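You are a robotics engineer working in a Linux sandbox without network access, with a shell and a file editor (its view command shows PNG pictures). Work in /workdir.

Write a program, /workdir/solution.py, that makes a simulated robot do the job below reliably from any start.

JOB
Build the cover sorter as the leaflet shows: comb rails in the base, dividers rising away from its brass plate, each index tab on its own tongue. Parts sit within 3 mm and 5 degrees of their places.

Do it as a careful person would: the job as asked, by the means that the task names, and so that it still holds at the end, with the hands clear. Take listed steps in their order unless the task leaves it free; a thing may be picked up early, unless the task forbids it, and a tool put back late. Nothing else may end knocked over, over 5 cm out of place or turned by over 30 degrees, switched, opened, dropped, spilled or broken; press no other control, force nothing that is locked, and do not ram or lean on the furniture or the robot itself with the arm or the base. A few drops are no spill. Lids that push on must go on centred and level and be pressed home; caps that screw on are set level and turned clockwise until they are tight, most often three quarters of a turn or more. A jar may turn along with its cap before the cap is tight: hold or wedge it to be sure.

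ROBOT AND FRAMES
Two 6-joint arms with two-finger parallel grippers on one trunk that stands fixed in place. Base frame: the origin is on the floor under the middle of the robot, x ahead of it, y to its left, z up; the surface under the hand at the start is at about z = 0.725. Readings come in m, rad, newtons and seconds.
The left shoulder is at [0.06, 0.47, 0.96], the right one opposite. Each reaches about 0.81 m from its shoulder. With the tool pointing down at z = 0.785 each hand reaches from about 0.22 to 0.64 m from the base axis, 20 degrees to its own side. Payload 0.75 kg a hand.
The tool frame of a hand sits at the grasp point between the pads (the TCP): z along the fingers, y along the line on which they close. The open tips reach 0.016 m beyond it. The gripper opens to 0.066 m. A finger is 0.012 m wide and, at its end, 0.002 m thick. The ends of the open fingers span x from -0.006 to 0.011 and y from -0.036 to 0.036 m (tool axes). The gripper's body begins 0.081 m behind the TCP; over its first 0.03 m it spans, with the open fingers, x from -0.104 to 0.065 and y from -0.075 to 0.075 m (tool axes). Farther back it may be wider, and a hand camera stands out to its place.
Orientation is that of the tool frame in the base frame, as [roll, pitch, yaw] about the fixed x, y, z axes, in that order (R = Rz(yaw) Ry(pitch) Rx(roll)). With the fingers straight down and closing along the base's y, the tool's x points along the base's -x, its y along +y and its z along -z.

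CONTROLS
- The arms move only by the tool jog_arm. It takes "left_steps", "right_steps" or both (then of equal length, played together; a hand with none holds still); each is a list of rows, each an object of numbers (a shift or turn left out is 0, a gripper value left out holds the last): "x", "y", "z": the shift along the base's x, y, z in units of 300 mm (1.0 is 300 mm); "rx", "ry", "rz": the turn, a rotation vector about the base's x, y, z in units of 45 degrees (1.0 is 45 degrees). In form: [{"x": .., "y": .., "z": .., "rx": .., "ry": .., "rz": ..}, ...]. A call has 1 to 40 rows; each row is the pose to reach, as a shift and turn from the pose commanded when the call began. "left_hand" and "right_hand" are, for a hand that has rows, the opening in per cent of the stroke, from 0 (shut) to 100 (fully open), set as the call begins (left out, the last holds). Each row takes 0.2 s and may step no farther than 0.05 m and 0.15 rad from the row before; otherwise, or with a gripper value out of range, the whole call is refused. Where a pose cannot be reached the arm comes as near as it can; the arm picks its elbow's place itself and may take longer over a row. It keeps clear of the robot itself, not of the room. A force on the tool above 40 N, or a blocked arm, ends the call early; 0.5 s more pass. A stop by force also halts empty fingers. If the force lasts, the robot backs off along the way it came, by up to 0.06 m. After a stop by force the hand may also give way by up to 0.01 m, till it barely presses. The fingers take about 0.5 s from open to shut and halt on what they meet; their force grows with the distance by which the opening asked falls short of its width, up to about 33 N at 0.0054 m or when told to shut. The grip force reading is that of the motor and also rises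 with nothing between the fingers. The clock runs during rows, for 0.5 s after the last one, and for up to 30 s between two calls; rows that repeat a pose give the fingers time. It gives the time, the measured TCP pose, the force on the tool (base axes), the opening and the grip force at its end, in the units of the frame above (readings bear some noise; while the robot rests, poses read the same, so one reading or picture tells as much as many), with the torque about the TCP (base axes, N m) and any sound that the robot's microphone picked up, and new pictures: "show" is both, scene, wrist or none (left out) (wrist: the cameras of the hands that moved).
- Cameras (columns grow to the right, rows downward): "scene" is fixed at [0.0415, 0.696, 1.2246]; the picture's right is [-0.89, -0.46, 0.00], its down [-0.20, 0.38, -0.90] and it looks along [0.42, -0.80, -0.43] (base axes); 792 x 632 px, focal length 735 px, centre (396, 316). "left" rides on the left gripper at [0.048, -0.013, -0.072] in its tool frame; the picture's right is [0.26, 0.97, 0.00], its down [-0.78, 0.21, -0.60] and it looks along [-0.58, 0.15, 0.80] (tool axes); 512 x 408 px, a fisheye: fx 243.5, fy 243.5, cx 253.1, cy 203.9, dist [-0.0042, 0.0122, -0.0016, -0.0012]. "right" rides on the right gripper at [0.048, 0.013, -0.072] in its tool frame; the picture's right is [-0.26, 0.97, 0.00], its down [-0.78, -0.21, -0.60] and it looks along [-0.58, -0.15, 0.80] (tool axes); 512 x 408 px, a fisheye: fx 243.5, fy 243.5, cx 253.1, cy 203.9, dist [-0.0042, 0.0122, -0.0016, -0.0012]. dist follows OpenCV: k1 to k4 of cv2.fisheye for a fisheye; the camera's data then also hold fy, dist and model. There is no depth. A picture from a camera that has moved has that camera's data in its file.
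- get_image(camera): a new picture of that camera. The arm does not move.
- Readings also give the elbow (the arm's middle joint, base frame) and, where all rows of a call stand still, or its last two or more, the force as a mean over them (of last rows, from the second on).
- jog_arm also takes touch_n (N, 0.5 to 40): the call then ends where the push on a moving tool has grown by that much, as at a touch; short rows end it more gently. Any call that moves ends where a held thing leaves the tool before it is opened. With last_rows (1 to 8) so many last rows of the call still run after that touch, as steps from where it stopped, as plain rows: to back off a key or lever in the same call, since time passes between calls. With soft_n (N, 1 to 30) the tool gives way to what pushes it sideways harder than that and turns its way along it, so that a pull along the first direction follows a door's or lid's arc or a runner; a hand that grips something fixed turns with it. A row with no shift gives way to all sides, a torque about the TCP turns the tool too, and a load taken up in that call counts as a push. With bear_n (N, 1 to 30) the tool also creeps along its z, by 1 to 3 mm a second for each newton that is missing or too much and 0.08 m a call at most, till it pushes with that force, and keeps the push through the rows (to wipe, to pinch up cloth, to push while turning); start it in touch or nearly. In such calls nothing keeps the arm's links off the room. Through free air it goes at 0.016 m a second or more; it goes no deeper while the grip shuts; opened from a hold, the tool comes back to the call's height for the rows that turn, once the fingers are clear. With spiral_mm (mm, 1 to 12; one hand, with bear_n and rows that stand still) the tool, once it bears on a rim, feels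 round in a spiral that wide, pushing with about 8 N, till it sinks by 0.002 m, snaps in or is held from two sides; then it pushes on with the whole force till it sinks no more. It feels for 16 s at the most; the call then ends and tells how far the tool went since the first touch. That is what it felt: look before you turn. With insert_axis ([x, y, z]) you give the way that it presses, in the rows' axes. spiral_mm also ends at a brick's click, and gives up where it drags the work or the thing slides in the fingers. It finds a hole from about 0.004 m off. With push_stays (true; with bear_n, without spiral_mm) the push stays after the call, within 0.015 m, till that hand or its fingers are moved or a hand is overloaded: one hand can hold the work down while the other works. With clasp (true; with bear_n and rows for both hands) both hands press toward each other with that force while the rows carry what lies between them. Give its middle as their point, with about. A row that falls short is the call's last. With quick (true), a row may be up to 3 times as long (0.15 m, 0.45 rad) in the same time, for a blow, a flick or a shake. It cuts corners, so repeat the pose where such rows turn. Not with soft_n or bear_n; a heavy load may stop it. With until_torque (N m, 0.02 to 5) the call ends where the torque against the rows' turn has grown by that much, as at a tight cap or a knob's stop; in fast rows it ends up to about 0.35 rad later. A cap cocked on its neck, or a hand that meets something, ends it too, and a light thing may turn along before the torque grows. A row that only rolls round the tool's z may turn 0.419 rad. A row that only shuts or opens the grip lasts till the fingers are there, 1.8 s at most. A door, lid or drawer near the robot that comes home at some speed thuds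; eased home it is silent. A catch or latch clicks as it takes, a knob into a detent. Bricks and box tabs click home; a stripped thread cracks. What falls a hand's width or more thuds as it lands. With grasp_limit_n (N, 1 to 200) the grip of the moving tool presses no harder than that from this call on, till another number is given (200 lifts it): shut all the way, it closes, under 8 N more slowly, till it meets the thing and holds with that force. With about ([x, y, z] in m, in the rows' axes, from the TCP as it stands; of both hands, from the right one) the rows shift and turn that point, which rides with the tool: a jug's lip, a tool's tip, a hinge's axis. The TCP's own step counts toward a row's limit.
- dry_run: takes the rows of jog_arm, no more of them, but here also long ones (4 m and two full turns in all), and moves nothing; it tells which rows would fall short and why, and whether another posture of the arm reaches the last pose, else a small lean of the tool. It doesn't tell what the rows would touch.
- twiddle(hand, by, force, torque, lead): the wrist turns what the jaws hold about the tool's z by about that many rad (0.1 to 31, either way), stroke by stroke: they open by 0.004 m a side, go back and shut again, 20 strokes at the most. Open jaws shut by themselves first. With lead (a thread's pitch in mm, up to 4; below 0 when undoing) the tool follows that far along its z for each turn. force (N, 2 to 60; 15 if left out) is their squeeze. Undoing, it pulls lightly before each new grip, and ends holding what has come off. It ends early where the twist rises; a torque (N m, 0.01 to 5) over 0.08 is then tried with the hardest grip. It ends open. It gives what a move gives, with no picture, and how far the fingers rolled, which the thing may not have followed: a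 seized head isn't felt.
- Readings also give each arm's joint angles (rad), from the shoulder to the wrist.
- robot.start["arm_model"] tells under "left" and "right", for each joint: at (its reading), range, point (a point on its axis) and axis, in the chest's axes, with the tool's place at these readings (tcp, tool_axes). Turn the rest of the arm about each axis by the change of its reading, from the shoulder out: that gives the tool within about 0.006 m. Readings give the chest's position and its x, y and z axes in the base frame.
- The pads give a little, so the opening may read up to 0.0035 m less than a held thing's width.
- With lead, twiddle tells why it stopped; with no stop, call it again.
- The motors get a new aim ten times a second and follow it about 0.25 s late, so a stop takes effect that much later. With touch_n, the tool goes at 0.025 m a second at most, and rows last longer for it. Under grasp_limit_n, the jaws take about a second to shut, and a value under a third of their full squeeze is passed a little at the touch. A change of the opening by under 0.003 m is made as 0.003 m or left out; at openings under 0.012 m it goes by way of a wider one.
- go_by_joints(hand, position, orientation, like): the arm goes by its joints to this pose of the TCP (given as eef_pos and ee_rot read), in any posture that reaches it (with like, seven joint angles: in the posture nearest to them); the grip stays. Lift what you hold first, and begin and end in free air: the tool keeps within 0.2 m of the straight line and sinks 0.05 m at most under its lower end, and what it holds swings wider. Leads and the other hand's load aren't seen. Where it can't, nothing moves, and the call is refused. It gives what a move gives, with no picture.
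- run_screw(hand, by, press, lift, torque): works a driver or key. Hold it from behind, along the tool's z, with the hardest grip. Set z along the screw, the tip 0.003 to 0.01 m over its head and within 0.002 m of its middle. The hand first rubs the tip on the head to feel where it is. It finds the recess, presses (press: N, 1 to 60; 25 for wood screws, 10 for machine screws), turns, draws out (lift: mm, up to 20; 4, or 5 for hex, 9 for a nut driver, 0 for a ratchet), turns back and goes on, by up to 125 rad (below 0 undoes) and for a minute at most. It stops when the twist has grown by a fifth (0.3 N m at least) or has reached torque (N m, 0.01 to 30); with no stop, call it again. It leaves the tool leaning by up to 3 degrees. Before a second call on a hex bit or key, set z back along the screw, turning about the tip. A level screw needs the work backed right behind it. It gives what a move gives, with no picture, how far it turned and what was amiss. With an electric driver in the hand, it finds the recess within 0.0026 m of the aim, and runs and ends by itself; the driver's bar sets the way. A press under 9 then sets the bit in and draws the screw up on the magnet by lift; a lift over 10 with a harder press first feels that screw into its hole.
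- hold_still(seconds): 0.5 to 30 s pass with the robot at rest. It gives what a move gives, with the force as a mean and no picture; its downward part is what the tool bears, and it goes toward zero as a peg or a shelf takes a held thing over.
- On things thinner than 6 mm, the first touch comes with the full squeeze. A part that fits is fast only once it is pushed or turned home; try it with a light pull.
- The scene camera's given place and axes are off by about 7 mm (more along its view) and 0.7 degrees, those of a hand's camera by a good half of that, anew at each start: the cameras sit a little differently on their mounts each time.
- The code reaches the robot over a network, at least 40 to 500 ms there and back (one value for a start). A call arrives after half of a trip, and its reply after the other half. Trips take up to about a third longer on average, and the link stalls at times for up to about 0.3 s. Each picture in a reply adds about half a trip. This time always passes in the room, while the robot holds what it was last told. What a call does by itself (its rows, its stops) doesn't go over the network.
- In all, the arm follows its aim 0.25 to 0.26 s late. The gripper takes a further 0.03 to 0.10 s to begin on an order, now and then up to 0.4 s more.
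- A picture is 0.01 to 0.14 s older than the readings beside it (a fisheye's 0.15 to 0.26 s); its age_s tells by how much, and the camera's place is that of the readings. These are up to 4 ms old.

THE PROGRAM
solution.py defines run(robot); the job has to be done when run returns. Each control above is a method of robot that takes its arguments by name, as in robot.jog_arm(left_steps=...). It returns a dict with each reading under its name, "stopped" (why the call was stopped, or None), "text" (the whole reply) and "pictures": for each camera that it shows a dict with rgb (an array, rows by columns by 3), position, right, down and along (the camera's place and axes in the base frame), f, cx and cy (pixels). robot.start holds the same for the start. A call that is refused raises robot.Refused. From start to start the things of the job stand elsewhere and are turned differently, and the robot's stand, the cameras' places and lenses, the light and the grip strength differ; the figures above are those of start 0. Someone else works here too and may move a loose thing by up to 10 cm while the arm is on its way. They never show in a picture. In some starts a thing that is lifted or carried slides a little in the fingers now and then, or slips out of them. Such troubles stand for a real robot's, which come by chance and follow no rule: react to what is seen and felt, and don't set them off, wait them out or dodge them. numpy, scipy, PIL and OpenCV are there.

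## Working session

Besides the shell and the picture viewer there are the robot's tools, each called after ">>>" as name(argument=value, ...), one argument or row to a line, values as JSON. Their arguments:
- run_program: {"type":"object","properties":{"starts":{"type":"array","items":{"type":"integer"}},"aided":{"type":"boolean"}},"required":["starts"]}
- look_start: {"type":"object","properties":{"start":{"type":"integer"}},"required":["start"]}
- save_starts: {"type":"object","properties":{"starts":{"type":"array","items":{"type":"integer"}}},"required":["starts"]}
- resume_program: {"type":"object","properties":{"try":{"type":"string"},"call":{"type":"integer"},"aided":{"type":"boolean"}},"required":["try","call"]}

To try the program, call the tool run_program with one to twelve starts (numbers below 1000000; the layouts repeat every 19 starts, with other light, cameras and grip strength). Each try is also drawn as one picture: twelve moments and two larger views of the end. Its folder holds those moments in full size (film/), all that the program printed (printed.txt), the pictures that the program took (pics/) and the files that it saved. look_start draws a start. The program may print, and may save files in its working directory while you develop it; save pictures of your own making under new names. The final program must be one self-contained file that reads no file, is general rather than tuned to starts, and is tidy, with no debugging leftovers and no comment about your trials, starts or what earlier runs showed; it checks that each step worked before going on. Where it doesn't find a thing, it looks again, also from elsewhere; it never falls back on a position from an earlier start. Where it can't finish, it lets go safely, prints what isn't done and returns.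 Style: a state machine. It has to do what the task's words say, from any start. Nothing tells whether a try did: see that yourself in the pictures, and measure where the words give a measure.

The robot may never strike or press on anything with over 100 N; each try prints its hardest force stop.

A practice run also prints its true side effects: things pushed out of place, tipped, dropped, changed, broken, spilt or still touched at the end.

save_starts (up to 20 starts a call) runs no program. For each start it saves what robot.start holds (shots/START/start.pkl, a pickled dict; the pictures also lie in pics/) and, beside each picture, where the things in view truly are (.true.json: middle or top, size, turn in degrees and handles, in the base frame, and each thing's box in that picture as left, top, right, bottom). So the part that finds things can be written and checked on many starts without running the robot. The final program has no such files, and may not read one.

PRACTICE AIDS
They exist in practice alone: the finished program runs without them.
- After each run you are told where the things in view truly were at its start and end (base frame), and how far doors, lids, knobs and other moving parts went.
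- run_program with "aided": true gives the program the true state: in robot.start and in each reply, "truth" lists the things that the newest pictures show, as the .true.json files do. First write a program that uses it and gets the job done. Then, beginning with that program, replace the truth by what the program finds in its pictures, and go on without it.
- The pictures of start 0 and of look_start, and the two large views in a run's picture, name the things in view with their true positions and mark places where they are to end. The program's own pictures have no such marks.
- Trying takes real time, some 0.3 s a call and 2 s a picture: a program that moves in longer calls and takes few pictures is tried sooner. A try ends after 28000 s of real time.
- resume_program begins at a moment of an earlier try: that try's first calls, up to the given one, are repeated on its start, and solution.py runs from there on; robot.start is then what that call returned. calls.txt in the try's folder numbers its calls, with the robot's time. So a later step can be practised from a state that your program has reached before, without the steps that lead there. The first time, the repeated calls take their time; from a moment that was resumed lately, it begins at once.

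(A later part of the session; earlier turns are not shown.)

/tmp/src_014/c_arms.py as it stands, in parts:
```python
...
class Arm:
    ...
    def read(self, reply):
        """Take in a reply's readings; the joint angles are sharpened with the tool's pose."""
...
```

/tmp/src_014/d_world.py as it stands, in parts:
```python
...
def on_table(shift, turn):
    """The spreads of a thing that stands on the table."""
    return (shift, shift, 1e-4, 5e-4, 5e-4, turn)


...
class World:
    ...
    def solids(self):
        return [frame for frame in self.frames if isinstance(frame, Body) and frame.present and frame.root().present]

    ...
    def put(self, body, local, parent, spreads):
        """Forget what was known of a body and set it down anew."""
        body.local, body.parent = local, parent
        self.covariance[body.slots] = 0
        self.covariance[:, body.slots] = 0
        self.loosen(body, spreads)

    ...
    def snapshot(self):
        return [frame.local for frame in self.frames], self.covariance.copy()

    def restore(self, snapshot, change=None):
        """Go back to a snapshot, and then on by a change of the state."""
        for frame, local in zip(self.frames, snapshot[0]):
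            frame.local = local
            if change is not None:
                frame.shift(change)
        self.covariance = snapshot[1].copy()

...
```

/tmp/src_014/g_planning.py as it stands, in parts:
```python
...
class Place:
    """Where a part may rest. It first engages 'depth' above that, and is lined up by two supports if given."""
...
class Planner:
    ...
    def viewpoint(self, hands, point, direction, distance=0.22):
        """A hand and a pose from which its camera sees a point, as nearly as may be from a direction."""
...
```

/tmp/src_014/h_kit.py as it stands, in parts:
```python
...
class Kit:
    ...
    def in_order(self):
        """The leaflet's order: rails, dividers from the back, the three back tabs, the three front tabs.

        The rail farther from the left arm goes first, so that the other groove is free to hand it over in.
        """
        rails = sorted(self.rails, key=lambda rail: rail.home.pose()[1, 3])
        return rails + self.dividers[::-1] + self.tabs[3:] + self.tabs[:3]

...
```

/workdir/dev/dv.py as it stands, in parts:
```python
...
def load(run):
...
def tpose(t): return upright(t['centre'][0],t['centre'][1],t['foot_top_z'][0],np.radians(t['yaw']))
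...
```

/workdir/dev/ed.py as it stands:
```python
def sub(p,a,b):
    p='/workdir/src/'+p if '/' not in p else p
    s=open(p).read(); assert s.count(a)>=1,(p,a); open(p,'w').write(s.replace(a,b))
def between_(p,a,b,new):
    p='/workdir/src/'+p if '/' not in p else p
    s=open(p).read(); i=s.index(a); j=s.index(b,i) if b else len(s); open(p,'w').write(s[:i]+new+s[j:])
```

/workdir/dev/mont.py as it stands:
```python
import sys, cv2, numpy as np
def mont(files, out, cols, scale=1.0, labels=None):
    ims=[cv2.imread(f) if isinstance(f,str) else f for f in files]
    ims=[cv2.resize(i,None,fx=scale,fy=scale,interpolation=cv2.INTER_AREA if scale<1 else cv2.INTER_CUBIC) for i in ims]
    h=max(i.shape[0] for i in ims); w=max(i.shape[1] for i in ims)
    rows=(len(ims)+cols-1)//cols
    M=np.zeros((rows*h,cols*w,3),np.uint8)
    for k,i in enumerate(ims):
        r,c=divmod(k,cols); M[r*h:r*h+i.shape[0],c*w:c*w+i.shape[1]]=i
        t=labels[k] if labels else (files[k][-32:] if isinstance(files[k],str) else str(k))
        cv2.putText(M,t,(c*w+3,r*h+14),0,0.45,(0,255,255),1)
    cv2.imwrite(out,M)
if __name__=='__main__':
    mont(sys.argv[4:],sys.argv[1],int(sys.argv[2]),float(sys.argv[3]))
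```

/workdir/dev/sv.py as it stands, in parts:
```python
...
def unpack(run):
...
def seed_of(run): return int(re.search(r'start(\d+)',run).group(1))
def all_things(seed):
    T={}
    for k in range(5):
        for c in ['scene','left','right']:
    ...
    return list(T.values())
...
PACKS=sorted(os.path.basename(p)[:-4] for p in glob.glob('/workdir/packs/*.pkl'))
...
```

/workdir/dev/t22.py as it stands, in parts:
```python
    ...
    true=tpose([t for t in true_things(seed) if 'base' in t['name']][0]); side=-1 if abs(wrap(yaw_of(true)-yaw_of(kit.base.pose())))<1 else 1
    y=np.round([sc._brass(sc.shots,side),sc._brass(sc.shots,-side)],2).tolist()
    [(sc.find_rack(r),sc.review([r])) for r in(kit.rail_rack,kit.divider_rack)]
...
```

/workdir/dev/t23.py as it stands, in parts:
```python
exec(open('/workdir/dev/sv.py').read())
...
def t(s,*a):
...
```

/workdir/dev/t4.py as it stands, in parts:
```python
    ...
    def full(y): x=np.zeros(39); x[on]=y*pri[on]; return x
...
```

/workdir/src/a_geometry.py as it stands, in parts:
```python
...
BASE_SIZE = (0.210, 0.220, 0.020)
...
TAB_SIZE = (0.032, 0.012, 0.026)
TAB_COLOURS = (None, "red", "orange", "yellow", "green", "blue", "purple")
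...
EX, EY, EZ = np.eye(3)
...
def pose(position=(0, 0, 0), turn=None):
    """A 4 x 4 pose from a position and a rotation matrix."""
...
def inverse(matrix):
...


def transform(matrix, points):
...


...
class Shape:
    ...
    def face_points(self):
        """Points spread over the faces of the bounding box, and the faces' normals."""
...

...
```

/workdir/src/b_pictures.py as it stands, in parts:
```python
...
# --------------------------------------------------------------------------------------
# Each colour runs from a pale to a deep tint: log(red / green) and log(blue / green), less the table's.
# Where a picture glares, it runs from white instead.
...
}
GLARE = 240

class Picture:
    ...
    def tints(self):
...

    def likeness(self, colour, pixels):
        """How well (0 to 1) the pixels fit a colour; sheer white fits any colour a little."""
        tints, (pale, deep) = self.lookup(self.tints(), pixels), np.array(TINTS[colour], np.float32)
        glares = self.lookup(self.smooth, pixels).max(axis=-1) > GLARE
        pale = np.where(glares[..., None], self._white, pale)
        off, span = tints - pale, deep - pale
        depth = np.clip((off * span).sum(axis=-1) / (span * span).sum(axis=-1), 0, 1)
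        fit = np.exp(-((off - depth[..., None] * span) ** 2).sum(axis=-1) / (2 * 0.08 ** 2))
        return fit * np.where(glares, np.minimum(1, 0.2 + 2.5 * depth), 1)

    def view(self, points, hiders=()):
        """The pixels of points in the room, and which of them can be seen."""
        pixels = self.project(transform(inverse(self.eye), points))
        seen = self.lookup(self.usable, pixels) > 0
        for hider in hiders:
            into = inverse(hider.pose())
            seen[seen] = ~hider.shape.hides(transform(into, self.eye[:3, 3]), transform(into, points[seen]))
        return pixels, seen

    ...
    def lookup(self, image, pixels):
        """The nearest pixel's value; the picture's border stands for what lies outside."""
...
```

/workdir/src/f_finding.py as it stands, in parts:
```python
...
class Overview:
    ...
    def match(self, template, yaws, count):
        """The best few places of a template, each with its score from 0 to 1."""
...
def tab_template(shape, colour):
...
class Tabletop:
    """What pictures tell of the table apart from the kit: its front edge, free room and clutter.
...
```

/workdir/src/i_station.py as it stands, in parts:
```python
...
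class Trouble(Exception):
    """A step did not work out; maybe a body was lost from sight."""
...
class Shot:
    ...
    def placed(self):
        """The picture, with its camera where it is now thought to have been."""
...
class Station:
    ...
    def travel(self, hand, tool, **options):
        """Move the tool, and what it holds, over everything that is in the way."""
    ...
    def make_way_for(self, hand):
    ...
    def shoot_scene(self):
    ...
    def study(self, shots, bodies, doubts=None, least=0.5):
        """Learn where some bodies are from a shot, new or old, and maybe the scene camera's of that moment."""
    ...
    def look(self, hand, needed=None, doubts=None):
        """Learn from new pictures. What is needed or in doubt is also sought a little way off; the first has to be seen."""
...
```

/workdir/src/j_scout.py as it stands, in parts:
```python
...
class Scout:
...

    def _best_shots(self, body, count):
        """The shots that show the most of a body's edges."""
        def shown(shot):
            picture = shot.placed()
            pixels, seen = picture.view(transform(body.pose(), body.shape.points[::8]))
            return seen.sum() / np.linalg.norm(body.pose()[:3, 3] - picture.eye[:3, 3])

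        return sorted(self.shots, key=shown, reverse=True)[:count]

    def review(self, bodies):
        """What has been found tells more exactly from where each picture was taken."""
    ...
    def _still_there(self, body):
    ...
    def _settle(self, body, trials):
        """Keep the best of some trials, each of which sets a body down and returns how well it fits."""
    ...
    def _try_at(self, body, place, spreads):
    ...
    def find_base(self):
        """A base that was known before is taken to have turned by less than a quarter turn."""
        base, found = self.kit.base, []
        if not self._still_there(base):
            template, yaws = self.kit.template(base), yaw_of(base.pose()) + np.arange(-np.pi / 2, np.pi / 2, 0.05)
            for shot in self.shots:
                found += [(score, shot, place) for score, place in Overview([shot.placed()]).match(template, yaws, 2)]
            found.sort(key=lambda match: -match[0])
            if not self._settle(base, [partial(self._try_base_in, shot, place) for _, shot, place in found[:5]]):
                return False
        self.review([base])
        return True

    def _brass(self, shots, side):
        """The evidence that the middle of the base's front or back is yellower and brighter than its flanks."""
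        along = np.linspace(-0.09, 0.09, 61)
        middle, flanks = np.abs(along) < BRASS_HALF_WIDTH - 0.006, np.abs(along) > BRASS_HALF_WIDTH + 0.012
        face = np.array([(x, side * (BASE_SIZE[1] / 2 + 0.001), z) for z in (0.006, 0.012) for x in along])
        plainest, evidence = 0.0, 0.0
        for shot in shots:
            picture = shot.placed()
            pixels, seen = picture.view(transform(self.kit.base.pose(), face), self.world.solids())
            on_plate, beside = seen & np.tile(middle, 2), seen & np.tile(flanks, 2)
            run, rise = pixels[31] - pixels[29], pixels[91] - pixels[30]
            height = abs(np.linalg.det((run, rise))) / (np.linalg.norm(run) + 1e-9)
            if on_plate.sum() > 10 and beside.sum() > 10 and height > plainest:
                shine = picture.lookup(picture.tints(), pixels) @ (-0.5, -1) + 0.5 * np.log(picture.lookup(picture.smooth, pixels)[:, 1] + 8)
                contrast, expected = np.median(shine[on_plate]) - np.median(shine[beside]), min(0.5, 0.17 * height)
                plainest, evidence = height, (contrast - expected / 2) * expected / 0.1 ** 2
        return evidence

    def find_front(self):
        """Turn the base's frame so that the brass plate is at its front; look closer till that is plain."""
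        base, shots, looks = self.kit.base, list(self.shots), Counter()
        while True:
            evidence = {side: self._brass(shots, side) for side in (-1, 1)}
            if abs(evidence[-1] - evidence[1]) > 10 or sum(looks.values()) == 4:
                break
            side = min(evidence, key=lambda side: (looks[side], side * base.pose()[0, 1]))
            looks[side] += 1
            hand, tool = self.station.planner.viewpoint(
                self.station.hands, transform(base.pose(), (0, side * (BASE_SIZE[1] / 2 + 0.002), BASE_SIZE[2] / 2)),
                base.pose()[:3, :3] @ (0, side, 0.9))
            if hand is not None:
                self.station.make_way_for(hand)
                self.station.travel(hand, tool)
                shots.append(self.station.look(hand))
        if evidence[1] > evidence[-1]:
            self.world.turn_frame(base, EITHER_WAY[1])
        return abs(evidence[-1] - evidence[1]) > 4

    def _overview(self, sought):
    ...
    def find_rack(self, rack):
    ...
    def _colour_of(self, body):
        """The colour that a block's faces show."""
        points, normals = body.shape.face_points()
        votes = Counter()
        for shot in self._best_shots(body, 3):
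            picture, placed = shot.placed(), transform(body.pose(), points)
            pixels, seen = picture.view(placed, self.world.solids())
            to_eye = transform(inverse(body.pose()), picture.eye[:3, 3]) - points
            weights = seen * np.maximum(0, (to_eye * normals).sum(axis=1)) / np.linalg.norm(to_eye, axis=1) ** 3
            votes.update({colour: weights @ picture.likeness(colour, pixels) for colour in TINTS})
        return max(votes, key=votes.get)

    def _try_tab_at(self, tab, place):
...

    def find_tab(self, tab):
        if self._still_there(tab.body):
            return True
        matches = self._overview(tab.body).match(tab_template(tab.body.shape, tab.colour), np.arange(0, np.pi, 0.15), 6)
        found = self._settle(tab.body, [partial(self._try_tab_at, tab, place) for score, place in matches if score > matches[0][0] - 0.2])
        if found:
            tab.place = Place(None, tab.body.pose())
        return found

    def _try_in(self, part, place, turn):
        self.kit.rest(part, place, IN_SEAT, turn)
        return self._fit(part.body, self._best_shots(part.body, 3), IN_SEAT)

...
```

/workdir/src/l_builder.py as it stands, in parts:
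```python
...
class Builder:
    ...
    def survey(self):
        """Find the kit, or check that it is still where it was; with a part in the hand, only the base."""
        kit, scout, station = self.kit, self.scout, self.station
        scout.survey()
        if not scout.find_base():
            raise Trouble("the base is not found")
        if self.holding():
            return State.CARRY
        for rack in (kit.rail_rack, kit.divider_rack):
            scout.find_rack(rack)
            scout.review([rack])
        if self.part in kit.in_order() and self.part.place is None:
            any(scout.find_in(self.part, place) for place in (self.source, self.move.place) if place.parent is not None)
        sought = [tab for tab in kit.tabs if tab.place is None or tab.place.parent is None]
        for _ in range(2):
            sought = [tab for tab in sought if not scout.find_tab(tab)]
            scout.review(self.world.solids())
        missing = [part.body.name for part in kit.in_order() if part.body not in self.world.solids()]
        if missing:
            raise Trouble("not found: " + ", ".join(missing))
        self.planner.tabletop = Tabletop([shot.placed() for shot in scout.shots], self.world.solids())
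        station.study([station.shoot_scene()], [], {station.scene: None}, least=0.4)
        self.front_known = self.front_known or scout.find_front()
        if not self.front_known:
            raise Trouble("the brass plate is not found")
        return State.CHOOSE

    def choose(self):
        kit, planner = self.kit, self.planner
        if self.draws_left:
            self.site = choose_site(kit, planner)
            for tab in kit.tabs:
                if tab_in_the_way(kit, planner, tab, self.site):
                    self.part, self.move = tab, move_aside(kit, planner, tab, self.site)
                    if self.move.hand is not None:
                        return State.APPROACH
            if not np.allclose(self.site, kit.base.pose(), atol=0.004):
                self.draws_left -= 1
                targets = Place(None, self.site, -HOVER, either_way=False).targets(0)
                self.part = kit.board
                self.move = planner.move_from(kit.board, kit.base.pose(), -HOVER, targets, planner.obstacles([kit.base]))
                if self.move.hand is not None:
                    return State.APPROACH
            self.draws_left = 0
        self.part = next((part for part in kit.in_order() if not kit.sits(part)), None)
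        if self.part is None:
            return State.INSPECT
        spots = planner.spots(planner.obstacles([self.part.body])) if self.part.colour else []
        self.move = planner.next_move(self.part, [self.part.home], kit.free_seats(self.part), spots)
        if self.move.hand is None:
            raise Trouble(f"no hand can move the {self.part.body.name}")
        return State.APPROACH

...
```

```bash
cd /workdir && ls packs | tr '\n' ' '; cat dev/dv.py; export OMP_NUM_THREADS=1; python dev/t23.py 019_start37_aided rt 2>&1 | tail -20 || true
```

```text
008_start1.pkl 008_start10.pkl 008_start11.pkl 008_start13.pkl 008_start14.pkl 008_start16.pkl 008_start17.pkl 008_start18.pkl 008_start3.pkl 008_start5.pkl 008_start7.pkl 008_start9.pkl 013_start1.pkl 013_start10.pkl 013_start11.pkl 013_start3.pkl 013_start4.pkl 013_start9.pkl 014_start19.pkl 014_start20.pkl 014_start22.pkl 014_start24.pkl 014_start28.pkl 014_start29.pkl 014_start31.pkl 019_start21.pkl 019_start26.pkl 019_start34.pkl 019_start37.pkl 019_start44.pkl 019_start54.pkl 019_start59.pkl 019_start71.pkl 019_start72.pkl 019_start75.pkl 019_start85.pkl 019_start93.pkl # dev helpers: load src, build a world from truth, overlays
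import glob, pickle, json, sys, time
for _f in sorted(glob.glob('/workdir/src/*.py')): exec(compile(open(_f).read(),_f,'exec'))
sys.path.insert(0,'/workdir/dev')
from mont import mont
np.set_printoptions(precision=4,suppress=True,linewidth=190)
class _Pic(dict):
    def __getitem__(s,k):
        v=dict.__getitem__(s,k); return cv2.imdecode(v,1) if k=='rgb' and v.ndim<3 else v
def load(run):
    f=open(sorted(glob.glob(f'/workdir/runs/{run}*'))[0]+'/log.pkl','rb'); L=[]
    while True:
        try: e=pickle.load(f)
        except Exception: break
        L+=e if isinstance(e,list) else [e]
    for e in L:
        if e[2].get('pictures'): e[2]['pictures']={c:_Pic(p) for c,p in e[2]['pictures'].items()}
    return L
def overlay(w,pic,cam,bodies=None,z=2,mask=True):
    im=cv2.resize(pic.rgb[...,::-1].copy(),None,fx=z,fy=z,interpolation=cv2.INTER_CUBIC)
    if mask:
        cs,_=cv2.findContours(cv2.resize(pic.usable,None,fx=z,fy=z,interpolation=cv2.INTER_NEAREST),cv2.RETR_LIST,cv2.CHAIN_APPROX_SIMPLE); cv2.drawContours(im,cs,-1,(0,0,255),1)
    s=Sighting(pic,cam,bodies if bodies is not None else [b for b in w.solids() if len(b.shape.points)],w.solids(),spacing=5)
    for u in s.pixels: cv2.circle(im,tuple((((u+.5)*z-.5)*8).round().astype(int)),7,(255,255,0),-1,cv2.LINE_AA,3)
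    return im
def rectify(pic,Tc,M,xr,yr,res):
    xs=np.arange(xr[0],xr[1],res); ys=np.arange(yr[1],yr[0],-res)
    P=xs[None,:,None]*EX+ys[:,None,None]*EY
    U=pic.project(transform(inverse(Tc)@M,P)).astype(np.float32)
    return cv2.remap(np.ascontiguousarray(pic.rgb[...,::-1]),U[...,0],U[...,1],cv2.INTER_CUBIC)
def rep(r): return ' '.join(f'{b.name}:{a:.2f}/{n}' for b,(a,n) in r.items() if n>=12)
def true_things(seed):
    T={}
    for c in ['scene','left','right']:
        for t in json.load(open(f'/workdir/shots/{seed%19}/pics/000_{c}.true.json'))['things']: T[(t['name'],tuple(t['centre']))]=t
    return list(T.values())
def tpose(t): return upright(t['centre'][0],t['centre'][1],t['foot_top_z'][0],np.radians(t['yaw']))
def truth_world(start,seed,racks=True):
    arms={h:Arm(h,start) for h in('left','right')}; w=World(arms); T=true_things(seed); B={}
    for h,H in w.hands.items():
        H.camera=w.add(h+'cam',None,inverse(arms[h].forward(arms[h].joints))@Picture(start['pictures'][h]).given_pose,H,MOUNT_SPREAD)
        f=w.add('fingers',finger_shape(H.arm.opening),np.eye(4),H,[2e-4]*3+[1e-3]*3); f.present=False; w.fr=w.observe(Picture(start['pictures'][h]),H.camera,[f])
    B['base']=w.add('base',base_shape(),tpose([t for t in T if 'base' in t['name']][0]),None,on_table(.0005,.006))
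    R=[tpose(t) for t in T if 'rail' in t['name']]; c=(R[0][:3,3]+R[1][:3,3])/2
    B['rrack']=w.add('rrack',block_shape(RAIL_RACK_SIZE),upright(c[0],c[1],TABLE_Z,yaw_of(R[0])),None,on_table(.0005,.006))
    for k,s in enumerate((-1,1)): B[f'rail{k}']=w.add(f'rail{k}',rail_shape(),pose((0,s*RAIL_RACK_PITCH/2,RACK_FLOOR)),B['rrack'],(.001,.001,.0002,.005,.001,.003))
    D=[tpose(t) for t in T if 'divider' in t['name']]; c=np.mean([d[:3,3] for d in D],0)
    B['drack']=w.add('drack',block_shape(DIVIDER_RACK_SIZE),upright(c[0],c[1],TABLE_Z,yaw_of(D[0])),None,on_table(.0005,.006))
    for k,r in enumerate(RACK_ORDER): B[f'd{r}']=w.add(f'd{r}',divider_shape(r),pose((0,(k-3)*DIVIDER_RACK_PITCH,RACK_FLOOR)),B['drack'],(.001,.001,.0002,.005,.001,.003))
    for t in T:
        if 'tab' in t['name']: n=t['name'].split()[0]; B[n]=w.add(n,block_shape(TAB_SIZE),tpose(t),None,on_table(.0005,.006))
    for b in B.values(): b.present=True
    return arms,w,B
Traceback (most recent call last):
  File "/workdir/dev/t23.py", line 10, in <module>
    st,kit,sc=unpack(sys.argv[1]); sc.find_base(); print()
              ~~~~~~^^^^^^^^^^^^^
  File "<string>", line 22, in unpack
FileNotFoundError: [Errno 2] No such file or directory: '/workdir/packs/019_start37_aided.pkl'
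```

```bash
cd /workdir && export OMP_NUM_THREADS=1; (python dev/t23.py 019_start85 rt 2>&1 | tail -20; cp /tmp/a.png /tmp/a85.png) ; python dev/t23.py 019_start37 rt 2>&1 | tail -20; python - <<'E'
exec(open('/workdir/dev/sv.py').read().split("PACKS=")[0])
for s in (85,37):
    print([(t['name'][:6],np.round(np.array(t['centre'][:2])*1000).tolist(),t['yaw']) for t in all_things(s) if 'tab' in t['name']])
E
```

```text
match walnut [(0.56, 738, 36, -13), (0.55, 732, 21, -13)]
match walnut [(0.78, 471, 45, 76), (0.76, 471, 63, 73)]
match walnut [(0.77, 477, 39, 76), (0.73, 471, 36, -90)]
match walnut [(0.85, 483, 42, 70), (0.82, 468, 45, 85)]
match walnut [(0.48, 261, -156, -21), (0.46, 264, -186, -1)]
0.95 0.92 0.93 0.93 0.91 
match cherry [(0.7, 402, 267, -5), (0.68, 384, 267, -5), (0.67, 429, 264, -5), (0.67, 399, 264, 175), (0.67, 426, 264, 175), (0.64, 384, 267, 175)]
0.81 0.59 0.6 0.81 0.72 0.59 0.2 0.19 
match red [(0.79, 471, 453, 17), (0.66, 474, 456, 172), (0.5, 309, 66, 60), (0.5, 486, 456, 9), (0.5, 456, 444, 60), (0.49, 468, 441, 172)]
0.82 0.59 
match orange [(0.74, 510, 363, 146), (0.54, 345, 222, 0), (0.5, 309, 66, 60), (0.49, 345, 222, 172), (0.48, 501, 369, 60), (0.47, 321, 240, 155)]
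0.87 0.5 
match yellow [(0.52, 297, 69, 52), (0.49, 387, -498, 86), (0.48, 387, -447, 86), (0.47, 387, -546, 95), (0.47, 411, 558, 172), (0.46, 396, 558, 0)]
0.62 0.54 0.44 0.47 0.36 0.45 
match green [(0.89, 723, 426, 26), (0.86, 702, 417, 17), (0.68, 705, 420, 52), (0.64, 699, 417, 172), (0.56, 687, 414, 17), (0.55, 723, 432, 172)]
0.73 0.3 
match blue [(0.84, 564, 219, 26), (0.76, 528, 591, 0), (0.7, 534, 591, 172), (0.65, 573, 609, 95), (0.65, 549, 594, 9), (0.62, 564, 597, 172)]
0.78 0.47 0.42 0.54 0.32 
match purple [(0.87, 537, 288, 95), (0.62, 540, 285, 60), (0.55, 537, 303, 95), (0.52, 531, 300, 172), (0.5, 537, 297, 26), (0.5, 537, 273, 95)]
0.84 
match walnut [(0.52, 495, 105, 88), (0.5, 513, 105, 73)]
match walnut [(0.68, 483, -57, -90), (0.68, 489, -72, -90)]
match walnut [(0.92, 453, -54, -87), (0.87, 456, -72, -90)]
match walnut [(0.97, 453, -51, -87), (0.92, 453, -69, -90)]
match walnut [(0.59, 246, -303, 2), (0.56, 249, -330, 5)]
0.89 0.89 0.89 0.88 0.85 
match cherry [(0.88, 507, 165, 0), (0.86, 510, 165, -180), (0.86, 489, 165, 0), (0.84, 486, 165, -180), (0.8, 534, 165, 0), (0.8, 531, 165, -180)]
0.81 0.81 0.69 0.75 0.76 0.6 0.59 0.62 
match red [(0.83, 534, 276, 34), (0.56, 519, 267, 17), (0.52, 522, 273, 146), (0.51, 519, 264, 52), (0.49, 528, 279, 69), (0.48, 549, 282, 17)]
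0.82 
match orange [(0.64, 453, 258, 34), (0.51, 333, -360, 95), (0.5, 426, 129, 172), (0.5, 426, 129, 0), (0.5, 426, 162, 86), (0.49, 324, -276, 95)]
0.86 0.41 0.35 0.27 0.5 0.42 
match yellow [(0.72, 453, 258, 34), (0.69, 705, 279, 120), (0.68, 690, 276, 120), (0.55, 690, 285, 26), (0.55, 705, 279, 86), (0.53, 438, 246, 43)]
0.86 0.69 0.71 0.24 0.5 0.4 
match green [(0.78, 663, 204, 77), (0.72, 666, 204, 112), (0.63, 651, 204, 120), (0.6, 657, 207, 43), (0.6, 648, 204, 77), (0.55, 660, 192, 34)]
0.72 0.68 0.4 0.38 0.56 
match blue [(0.87, 429, 396, 9), (0.82, 429, 396, 172), (0.62, 567, 507, 172), (0.61, 531, 516, 95), (0.59, 567, 507, 0), (0.59, 528, 534, 77)]
0.74 0.62 
match purple [(0.88, 345, 120, 103), (0.6, 342, 135, 103), (0.57, 348, 105, 95), (0.56, 342, 117, 146), (0.47, 675, 549, 86), (0.47, 345, 132, 26)]
0.86 
[('red in', [472.0, 452.0], -164.0), ('orange', [518.0, 371.0], 148.0), ('yellow', [308.0, 66.0], -124.0), ('green ', [724.0, 428.0], 29.0), ('blue i', [566.0, 222.0], 35.0), ('purple', [539.0, 291.0], -91.0), ('red in', [473.0, 452.0], -164.0)]
[('red in', [542.0, 271.0], 34.0), ('orange', [462.0, 255.0], 40.0), ('yellow', [713.0, 274.0], 120.0), ('green ', [672.0, 198.0], 83.0), ('blue i', [440.0, 392.0], 4.0), ('purple', [353.0, 119.0], 105.0)]
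```

```bash
cd /workdir && export OMP_NUM_THREADS=1; cat > dev/t25.py <<'E'
exec(open('/workdir/dev/sv.py').read().split("PACKS=")[0])
# crops of each true tab in the best 3 shots
rows=[]
for run in sys.argv[1:]:
    st,kit,sc=unpack(run); sc.find_base(); [(sc.find_rack(r),sc.review([r])) for r in(kit.rail_rack,kit.divider_rack)]
    T=all_things(seed_of(run))
    for tab in kit.tabs[:3]:
        t=[t for t in T if t['name'].startswith(tab.colour)][0]
        st.world.put(tab.body,tpose(t),None,on_table(.005,.05))
        for sh in sc._best_shots(tab.body,3):
            p=sh.placed(); u,seen=p.view(np.array([t['centre']])); u=np.rint(u[0]).astype(int)
            im=cv2.copyMakeBorder(p.rgb[...,::-1],40,40,40,40,cv2.BORDER_CONSTANT)[u[1]:u[1]+80,u[0]:u[0]+80]
            if im.shape[:2]!=(80,80): im=np.zeros((80,80,3),np.uint8)
            rows.append(cv2.resize(im,None,fx=2,fy=2,interpolation=cv2.INTER_CUBIC))
mont(rows,'/tmp/a.png',9,1)
E
python dev/t25.py 019_start85 019_start37 019_start21 019_start54
```

```text
(no output)
```

View /tmp/a.png

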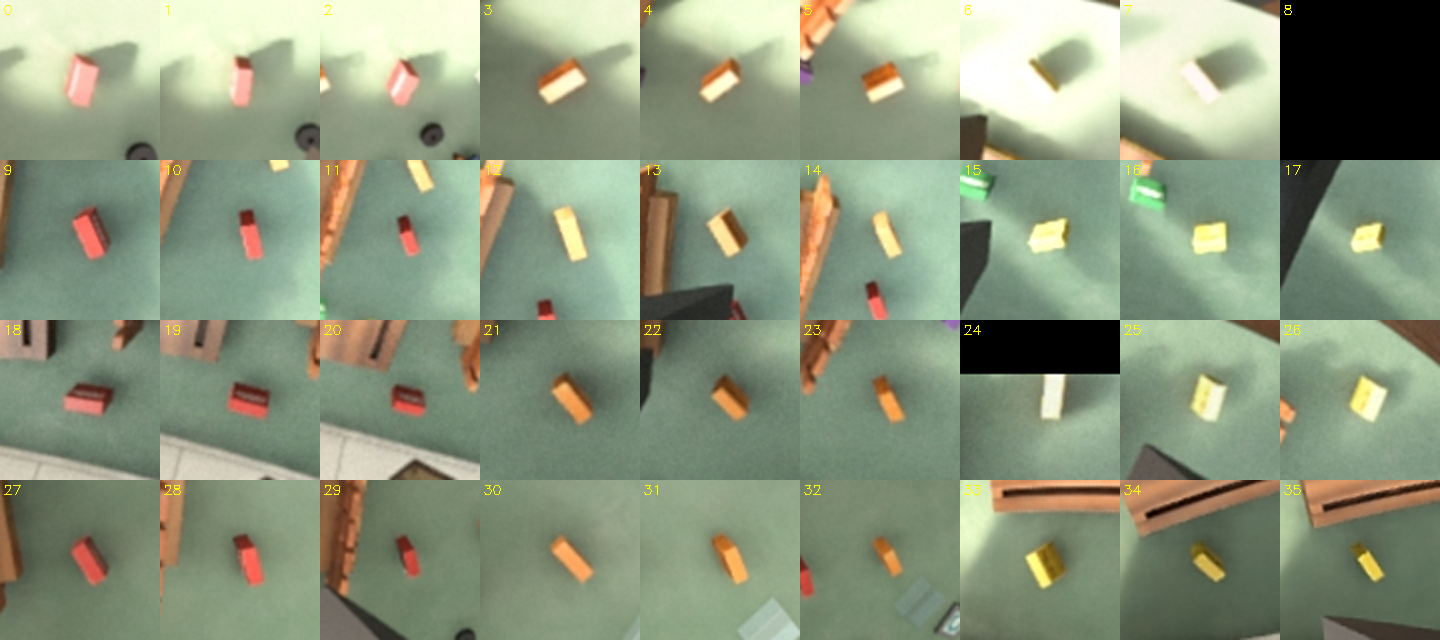

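```bash
cd /workdir && export OMP_NUM_THREADS=1; cat > dev/t26.py <<'E'
exec(open('/workdir/dev/sv.py').read().split("if __name__")[0])
# collect face pixels of truly-placed tabs over all packs
out=[]
for run in PACKS[int(sys.argv[1])::2]:
    st,kit,sc=unpack(run); sc.find_base(); [(sc.find_rack(r),sc.review([r])) for r in(kit.rail_rack,kit.divider_rack)]
    T=all_things(seed_of(run))
    for tab in kit.tabs:
        t=[t for t in T if t['name'].startswith(tab.colour)][0]; body=tab.body
        snap=st.world.snapshot(); body.present=True
        f=sc._try_at(body,tpose(t),on_table(.007,.1))
        points,normals=body.shape.face_points()
        for k,shot in enumerate(sc._best_shots(body,3)):
            p=shot.placed(); px,seen=p.view(transform(body.pose(),points),st.world.solids())
            to_eye=transform(inverse(body.pose()),p.eye[:3,3])-points
            w=seen*np.maximum(0,(to_eye*normals).sum(axis=1))/np.linalg.norm(to_eye,axis=1)**3
            out.append((run,tab.colour,f,k,w[w>0],p.lookup(p.smooth,px)[w>0],p.lookup(p.tints(),px)[w>0],p._white))
        body.present=False; st.world.restore(snap)
pickle.dump(out,open(f'/tmp/tabpx{sys.argv[1]}.pkl','wb'))
E
python dev/t26.py 0 & python dev/t26.py 1; wait
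python - <<'E'
import pickle,numpy as np,cv2
O=pickle.load(open('/tmp/tabpx0.pkl','rb'))+pickle.load(open('/tmp/tabpx1.pkl','rb'))
col=dict(red=(0,0,255),orange=(0,140,255),yellow=(0,200,200),green=(0,180,0),blue=(255,100,0),purple=(200,0,160))
ims=[]
for lo,hi in((0,200),(200,240),(240,252),(252,256)):
    im=np.full((520,400,3),255,np.uint8)
    for g in np.arange(-1.5,1.6,.5):
        cv2.line(im,(int(130+g*200),0),(int(130+g*200),520),(220,220,220)); cv2.line(im,(0,int(190-g*200)),(400,int(190-g*200)),(220,220,220))
    for run,c,f,k,w,rgb,t,wh in O:
        if f<.55: continue
        for wi,p,ti in zip(w,rgb,t):
            if lo<=p.max()<hi and wi>4: cv2.circle(im,(int(130+ti[0]*200),int(190-ti[1]*200)),1,col[c],-1)
    cv2.putText(im,f'{lo}-{hi}',(5,15),0,.5,(0,0,0)); ims.append(im)
cv2.imwrite('/tmp/a.png',np.hstack(ims))
E
```

```text
(no output)
```

View /tmp/a.png

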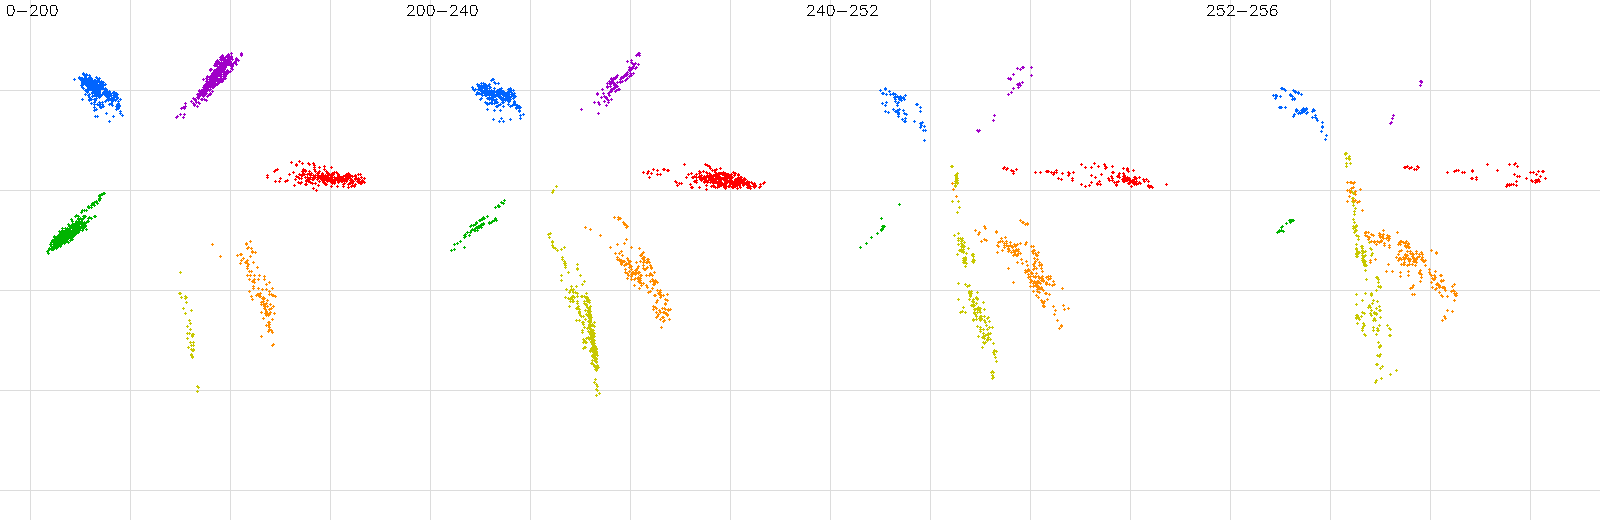

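```bash
cd /workdir && export OMP_NUM_THREADS=1; cat dev/ed.py; python - <<'E'
exec(open('/workdir/dev/ed.py').read())
import re
p='src/b_pictures.py'; s=open(p).read()
a=s.index('# Each colour runs'); b=s.index('GLARE = 240')
s=s[:a]+'''# Each colour runs from a deep to a pale tint: log(red / green) and log(blue / green), less the table's.
# Where a picture glares, it runs on through a bleached tint to white.
TINTS = {
    "red": ((1.25, 0.00), (0.70, 0.05), (0.40, 0.10)), "orange": ((0.72, -0.85), (0.52, -0.38), (0.18, -0.22)),
    "yellow": ((0.33, -1.20), (0.18, -0.38), (0.14, -0.22)), "green": ((-0.48, -0.33), (-0.22, -0.17), (-0.10, -0.05)),
    "blue": ((-0.32, 0.58), (-0.10, 0.40), (0.00, 0.27)), "purple": ((0.53, 0.68), (0.28, 0.38), (0.22, 0.28)),
    "table": ((-0.02, 0.00), (0.03, 0.01), (0.08, 0.07)), "walnut": ((0.52, -0.14), (0.24, 0.12), (0.20, 0.12)),
    "cherry": ((0.68, -0.32), (0.45, -0.06), (0.20, -0.03)), "plywood": ((0.38, -0.28), (0.16, 0.04), (0.14, 0.06)),
}
'''+s[b:]
a=s.index('    def likeness'); b=s.index('    def view(')
s=s[:a]+'''    def likeness(self, colour, pixels):
        """How well (0 to 1) the pixels fit a colour; sheer white fits any colour a little."""
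        def fit(tints, start, end):
            off, span = tints - start, end - start
            miss = off - np.clip(off @ span / (span @ span), 0, 1)[..., None] * span
            return np.exp(-(miss ** 2).sum(axis=-1) / (2 * 0.08 ** 2))

        tints, glares = self.lookup(self.tints(), pixels), self.lookup(self.smooth, pixels).max(axis=-1) > GLARE
        run = np.array([*TINTS[colour], self._white], np.float32)
        likeness, glaring = fit(tints, *run[:2]), tints[glares]
        likeness[glares] = np.max([fit(glaring, *run[k:k + 2]) for k in range(3)], axis=0) * np.minimum(
            1, 0.2 + np.linalg.norm(glaring - self._white, axis=1) / (0.4 * np.linalg.norm(run[0] - self._white)))
        return likeness

'''+s[b:]
open(p,'w').write(s)

p='src/j_scout.py'; s=open(p).read()
s=s.replace('''    def _best_shots(self''','''    def look_closer(self, point, direction):
        """Add a near shot of a point, from about this direction."""
        station = self.station
        hand, tool = station.planner.viewpoint(station.hands, point, direction)
        if hand is not None:
            station.make_way_for(hand)
            station.travel(hand, tool)
            self.shots.append(station.look(hand))

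    def _best_shots(self''')
s=s.replace('''            hand, tool = self.station.planner.viewpoint(
                self.station.hands, transform(base.pose(), (0, side * (BASE_SIZE[1] / 2 + 0.002), BASE_SIZE[2] / 2)),
                base.pose()[:3, :3] @ (0, side, 0.9))
            if hand is not None:
                self.station.make_way_for(hand)
                self.station.travel(hand, tool)
                shots.append(self.station.look(hand))
''','''            self.look_closer(transform(base.pose(), (0, side * (BASE_SIZE[1] / 2 + 0.002), BASE_SIZE[2] / 2)),
                             base.pose()[:3, :3] @ (0, side, 0.9))
''')
s=s.replace('base, shots, looks = self.kit.base, list(self.shots), Counter()','base, looks = self.kit.base, Counter()').replace('self._brass(shots, side)','self._brass(side)').replace('def _brass(self, shots, side)','def _brass(self, side)').replace('''        for shot in shots:
            picture = shot.placed()
            pixels, seen = picture.view(transform(self.kit.base.pose(), face)''','''        for shot in self.shots:
            picture = shot.placed()
            pixels, seen = picture.view(transform(self.kit.base.pose(), face)''')
s=s.replace('''        """The colour that a block's faces show."""''','''        """The colour that a block's faces clearly show, if any."""''')
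s=s.replace('''        return max(votes, key=votes.get)
''','''        (colour, most), (_, second) = votes.most_common(2)
        return colour if most > 1.15 * second else None
''')
open(p,'w').write(s)
E
sed -i 's/sc._brass(sc.shots,side),sc._brass(sc.shots,-side)/sc._brass(side),sc._brass(-side)/' dev/t22.py
python dev/t22.py 0 2 019 014_start29 > /tmp/o0 & python dev/t22.py 1 2 019 014_start29 > /tmp/o1; wait; cat /tmp/o0 /tmp/o1
```

```text
def sub(p,a,b):
    p='/workdir/src/'+p if '/' not in p else p
    s=open(p).read(); assert s.count(a)>=1,(p,a); open(p,'w').write(s.replace(a,b))
def between_(p,a,b,new):
    p='/workdir/src/'+p if '/' not in p else p
    s=open(p).read(); i=s.index(a); j=s.index(b,i) if b else len(s); open(p,'w').write(s[:i]+new+s[j:])
014 29 31s ba91@0 ra85@0 di89@0 re84@0 or79@0 ye82@0 gr80@0 bl81@0 pu77@0 brass [1.77, 1.25] 
019 26 32s ba93@0 ra89@0 di93@0 re75@0 or84@0 ye84@0 gr86@0 bl75@0 pu81@0 brass [3.98, 0.0] 
019 37 34s ba89@0 ra80@0 di89@0 re82@0 or84@0 ye70@0 gr68@0 bl72@0 pu86@0 brass [5.46, 0.0] {'base': [8.0, 1.0], 'rail': [10.0, 0.0], 'red': [12.0, 1.0], 'orange': [12.0, 0.0], 'yellow': [15.0, 2.0], 'green': [12.0, 2.0], 'blue': [14.0, 2.0], 'purple': [10.0, 0.0]}
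019 54 34s ba93@0 ra86@0 di94@0 re72@0 or79@0 ye84@0 gr84@0 bl83@0 pu79@0 brass [-2.64, -0.87] {'red': [8.0, 1.0], 'orange': [9.0, 2.0], 'green': [9.0, 1.0], 'blue': [11.0, 0.0]}
019 71 34s ba92@0 ra92@0 di95@0 re76@0 or86@0 ye85@0 gr82@0 bl86@0 pu74@0 brass [0.8, 0.0] 
019 75 32s ba90@0 ra91@0 di91@0 re84@0 or86@0 ye83@0 gr80@0 bl85@0 pu84@0 brass [6.63, 0.0] {'rail': [8.0, 0.0], 'red': [10.0, 1.0], 'orange': [9.0, 1.0], 'yellow': [10.0, 1.0], 'green': [9.0, 1.0], 'blue': [11.0, 1.0]}
019 93 33s ba94@1 ra82@1 di90@0 re78@0 or85@0 ye78@0 gr80@0 bl82@0 pu83@0 brass [2.17, -4.57] 
381
019 21 31s ba91@0 ra80@0 di96@0 re84@0 or84@0 ye0@0 gr80@0 bl86@0 pu88@0 brass [8.99, 0.0] {'rail': [8.0, 0.0], 'red': [8.0, 2.0], 'orange': [9.0, 1.0], 'yellow': None, 'green': [10.0, 0.0], 'purple': [9.0, 2.0]}
019 34 33s ba91@0 ra80@0 di94@0 re83@0 or85@0 ye76@0 gr76@0 bl80@0 pu85@0 brass [4.65, 0.0] 
019 44 35s ba97@4 ra87@0 di94@0 re80@0 or83@0 ye82@0 gr80@0 bl85@0 pu83@0 brass [4.6, 0.0] 
019 59 35s ba93@0 ra82@0 di95@0 re78@0 or80@0 ye86@0 gr80@0 bl71@0 pu86@0 brass [7.89, 0.0] {'base': [7.0, 1.0], 'rail': [9.0, 0.0], 'red': [9.0, 3.0], 'orange': [9.0, 0.0], 'yellow': [9.0, 1.0], 'green': [11.0, 0.0], 'purple': [10.0, 1.0]}
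019 72 34s ba91@0 ra86@0 di95@0 re80@0 or88@0 ye86@0 gr82@0 bl86@0 pu83@0 brass [6.45, 0.0] 
019 85 31s ba95@0 ra81@1 di90@0 re0@0 or86@1 ye0@0 gr75@0 bl79@0 pu81@0 brass [9.21, 0.0] {'red': None, 'yellow': None}
374
```

```bash
cd /workdir && export OMP_NUM_THREADS=1; cat > /tmp/v.py <<'E'
exec(open('/workdir/dev/dv.py').read())
O=pickle.load(open('/tmp/tabpx0.pkl','rb'))+pickle.load(open('/tmp/tabpx1.pkl','rb'))
class P(Picture):
    def __init__(s,rgb,t,wh): s.smooth=rgb[None]; s._tints=t[None]; s._white=wh; s.width=len(t); s.height=1
V={}
for run,c,f,k,w,rgb,t,wh in O:
    if not len(w): continue
    p=P(rgb,t,wh); px=np.c_[np.arange(len(t)),np.zeros(len(t))]
    v=V.setdefault((run,c,round(f,2)),[Counter(),Counter(),0]); v[2]+=w.sum()
    for col in TINTS:
        l=p.likeness(col,px); v[0][col]+=w@l; v[1][col]+=w@np.log(l+.05)
R=[]
for (run,c,f),(a,b,W) in V.items():
    o=max((k for k in TINTS if k!=c),key=lambda k:a[k]); o2=max((k for k in TINTS if k!=c),key=lambda k:b[k])
    R.append(((a[c]-a[o])/W,run,c,f,round(a[c]/W,2),o,round(a[o]/W,2),o2,round((b[c]-b[o2])/W,2)))
for r in sorted(R)[:14]: print(np.round(r[0],2),*r[1:])
E
python /tmp/v.py
```

```text
-0.21 019_start85 yellow 0.66 0.29 table 0.5 table -0.32
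-0.06 019_start21 yellow 0.72 0.49 plywood 0.55 plywood -0.02
0.08 013_start4 orange 0.78 0.69 plywood 0.62 plywood 0.14
0.08 013_start10 orange 0.85 0.83 plywood 0.74 plywood 0.19
0.08 019_start85 red 0.82 0.65 walnut 0.57 walnut -0.04
0.08 019_start85 orange 0.86 0.62 plywood 0.53 plywood 0.43
0.15 008_start18 orange 0.84 0.47 cherry 0.32 cherry 0.81
0.16 019_start37 yellow 0.69 0.78 orange 0.61 orange 0.58
0.18 019_start72 orange 0.88 0.85 plywood 0.68 plywood 0.49
0.24 014_start24 orange 0.87 0.9 plywood 0.66 plywood 0.62
0.25 014_start28 yellow 0.86 0.89 orange 0.64 orange 0.51
0.29 008_start11 orange 0.82 0.63 cherry 0.35 cherry 0.6
0.29 014_start29 orange 0.82 0.71 plywood 0.42 plywood 0.73
0.32 008_start10 orange 0.76 0.86 plywood 0.53 plywood 0.61
```

```bash
cd /workdir && export OMP_NUM_THREADS=1; python - <<'E'
exec(open('/workdir/dev/ed.py').read())
sub('j_scout.py','for colour in TINTS})','for colour in ("table", *TAB_COLOURS[1:])})')
between_('j_scout.py','    def find_tab(','    def _try_in(','''    def _tab_matches(self, tab):
        matches = self._overview(tab.body).match(tab_template(tab.body.shape, tab.colour), np.arange(0, np.pi, 0.15), 6)
        return [place for score, place in matches if score > matches[0][0] - 0.2]

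    def find_tab(self, tab, closer=False):
        """If told to, look closer, from all round, at what is most like the tab."""
        if self._still_there(tab.body):
            return True
        if closer:
            point = transform(self._tab_matches(tab)[0], EZ * TAB_SIZE[2] / 2)
            for angle in self.world.random.uniform(0, np.pi) + np.arange(3) * 2 * np.pi / 3:
                self.look_closer(point, np.array((np.cos(angle), np.sin(angle), 1.2)))
        found = self._settle(tab.body, [partial(self._try_tab_at, tab, place) for place in self._tab_matches(tab)])
        if found:
            tab.place = Place(None, tab.body.pose())
        return found

''')
between_('l_builder.py','        sought = [tab for','        self.front_known = self.front','''        sought = [tab for tab in kit.tabs if tab.place is None or tab.place.parent is None]
        sought = [tab for tab in sought if not scout.find_tab(tab)]
        scout.review(self.world.solids())
        sought = [tab for tab in sought if not scout.find_tab(tab)]
        self.map_table()
        if [scout.find_tab(tab, closer=True) for tab in sought]:
            self.map_table()
        missing = [part.body.name for part in kit.in_order() if part.body not in self.world.solids()]
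        if missing:
            raise Trouble("not found: " + ", ".join(missing))
        station.study([station.shoot_scene()], [], {station.scene: None}, least=0.4)
''')
sub('l_builder.py','    def choose(self):','''    def map_table(self):
        self.planner.tabletop = Tabletop([shot.placed() for shot in self.scout.shots], self.world.solids())

    def choose(self):''')
E
./build.sh dev/trace.py; python dev/t22.py 0 2 019_start21 019_start85 > /tmp/o0 & python dev/t22.py 1 2 019_start21 019_start85 > /tmp/o1; wait; cat /tmp/o0 /tmp/o1; cp -r src /tmp/src_020
```

```text
019 21 34s ba91@0 ra80@0 di96@0 re84@0 or84@0 ye0@0 gr80@0 bl86@0 pu88@0 brass [8.99, 0.0] {'rail': [8.0, 0.0], 'red': [8.0, 2.0], 'orange': [9.0, 1.0], 'yellow': None, 'green': [10.0, 0.0], 'purple': [9.0, 2.0]}
305
019 85 34s ba95@0 ra81@1 di90@0 re79@0 or88@0 ye0@0 gr72@0 bl78@0 pu81@0 brass [9.21, 0.0] {'yellow': None}
305
```

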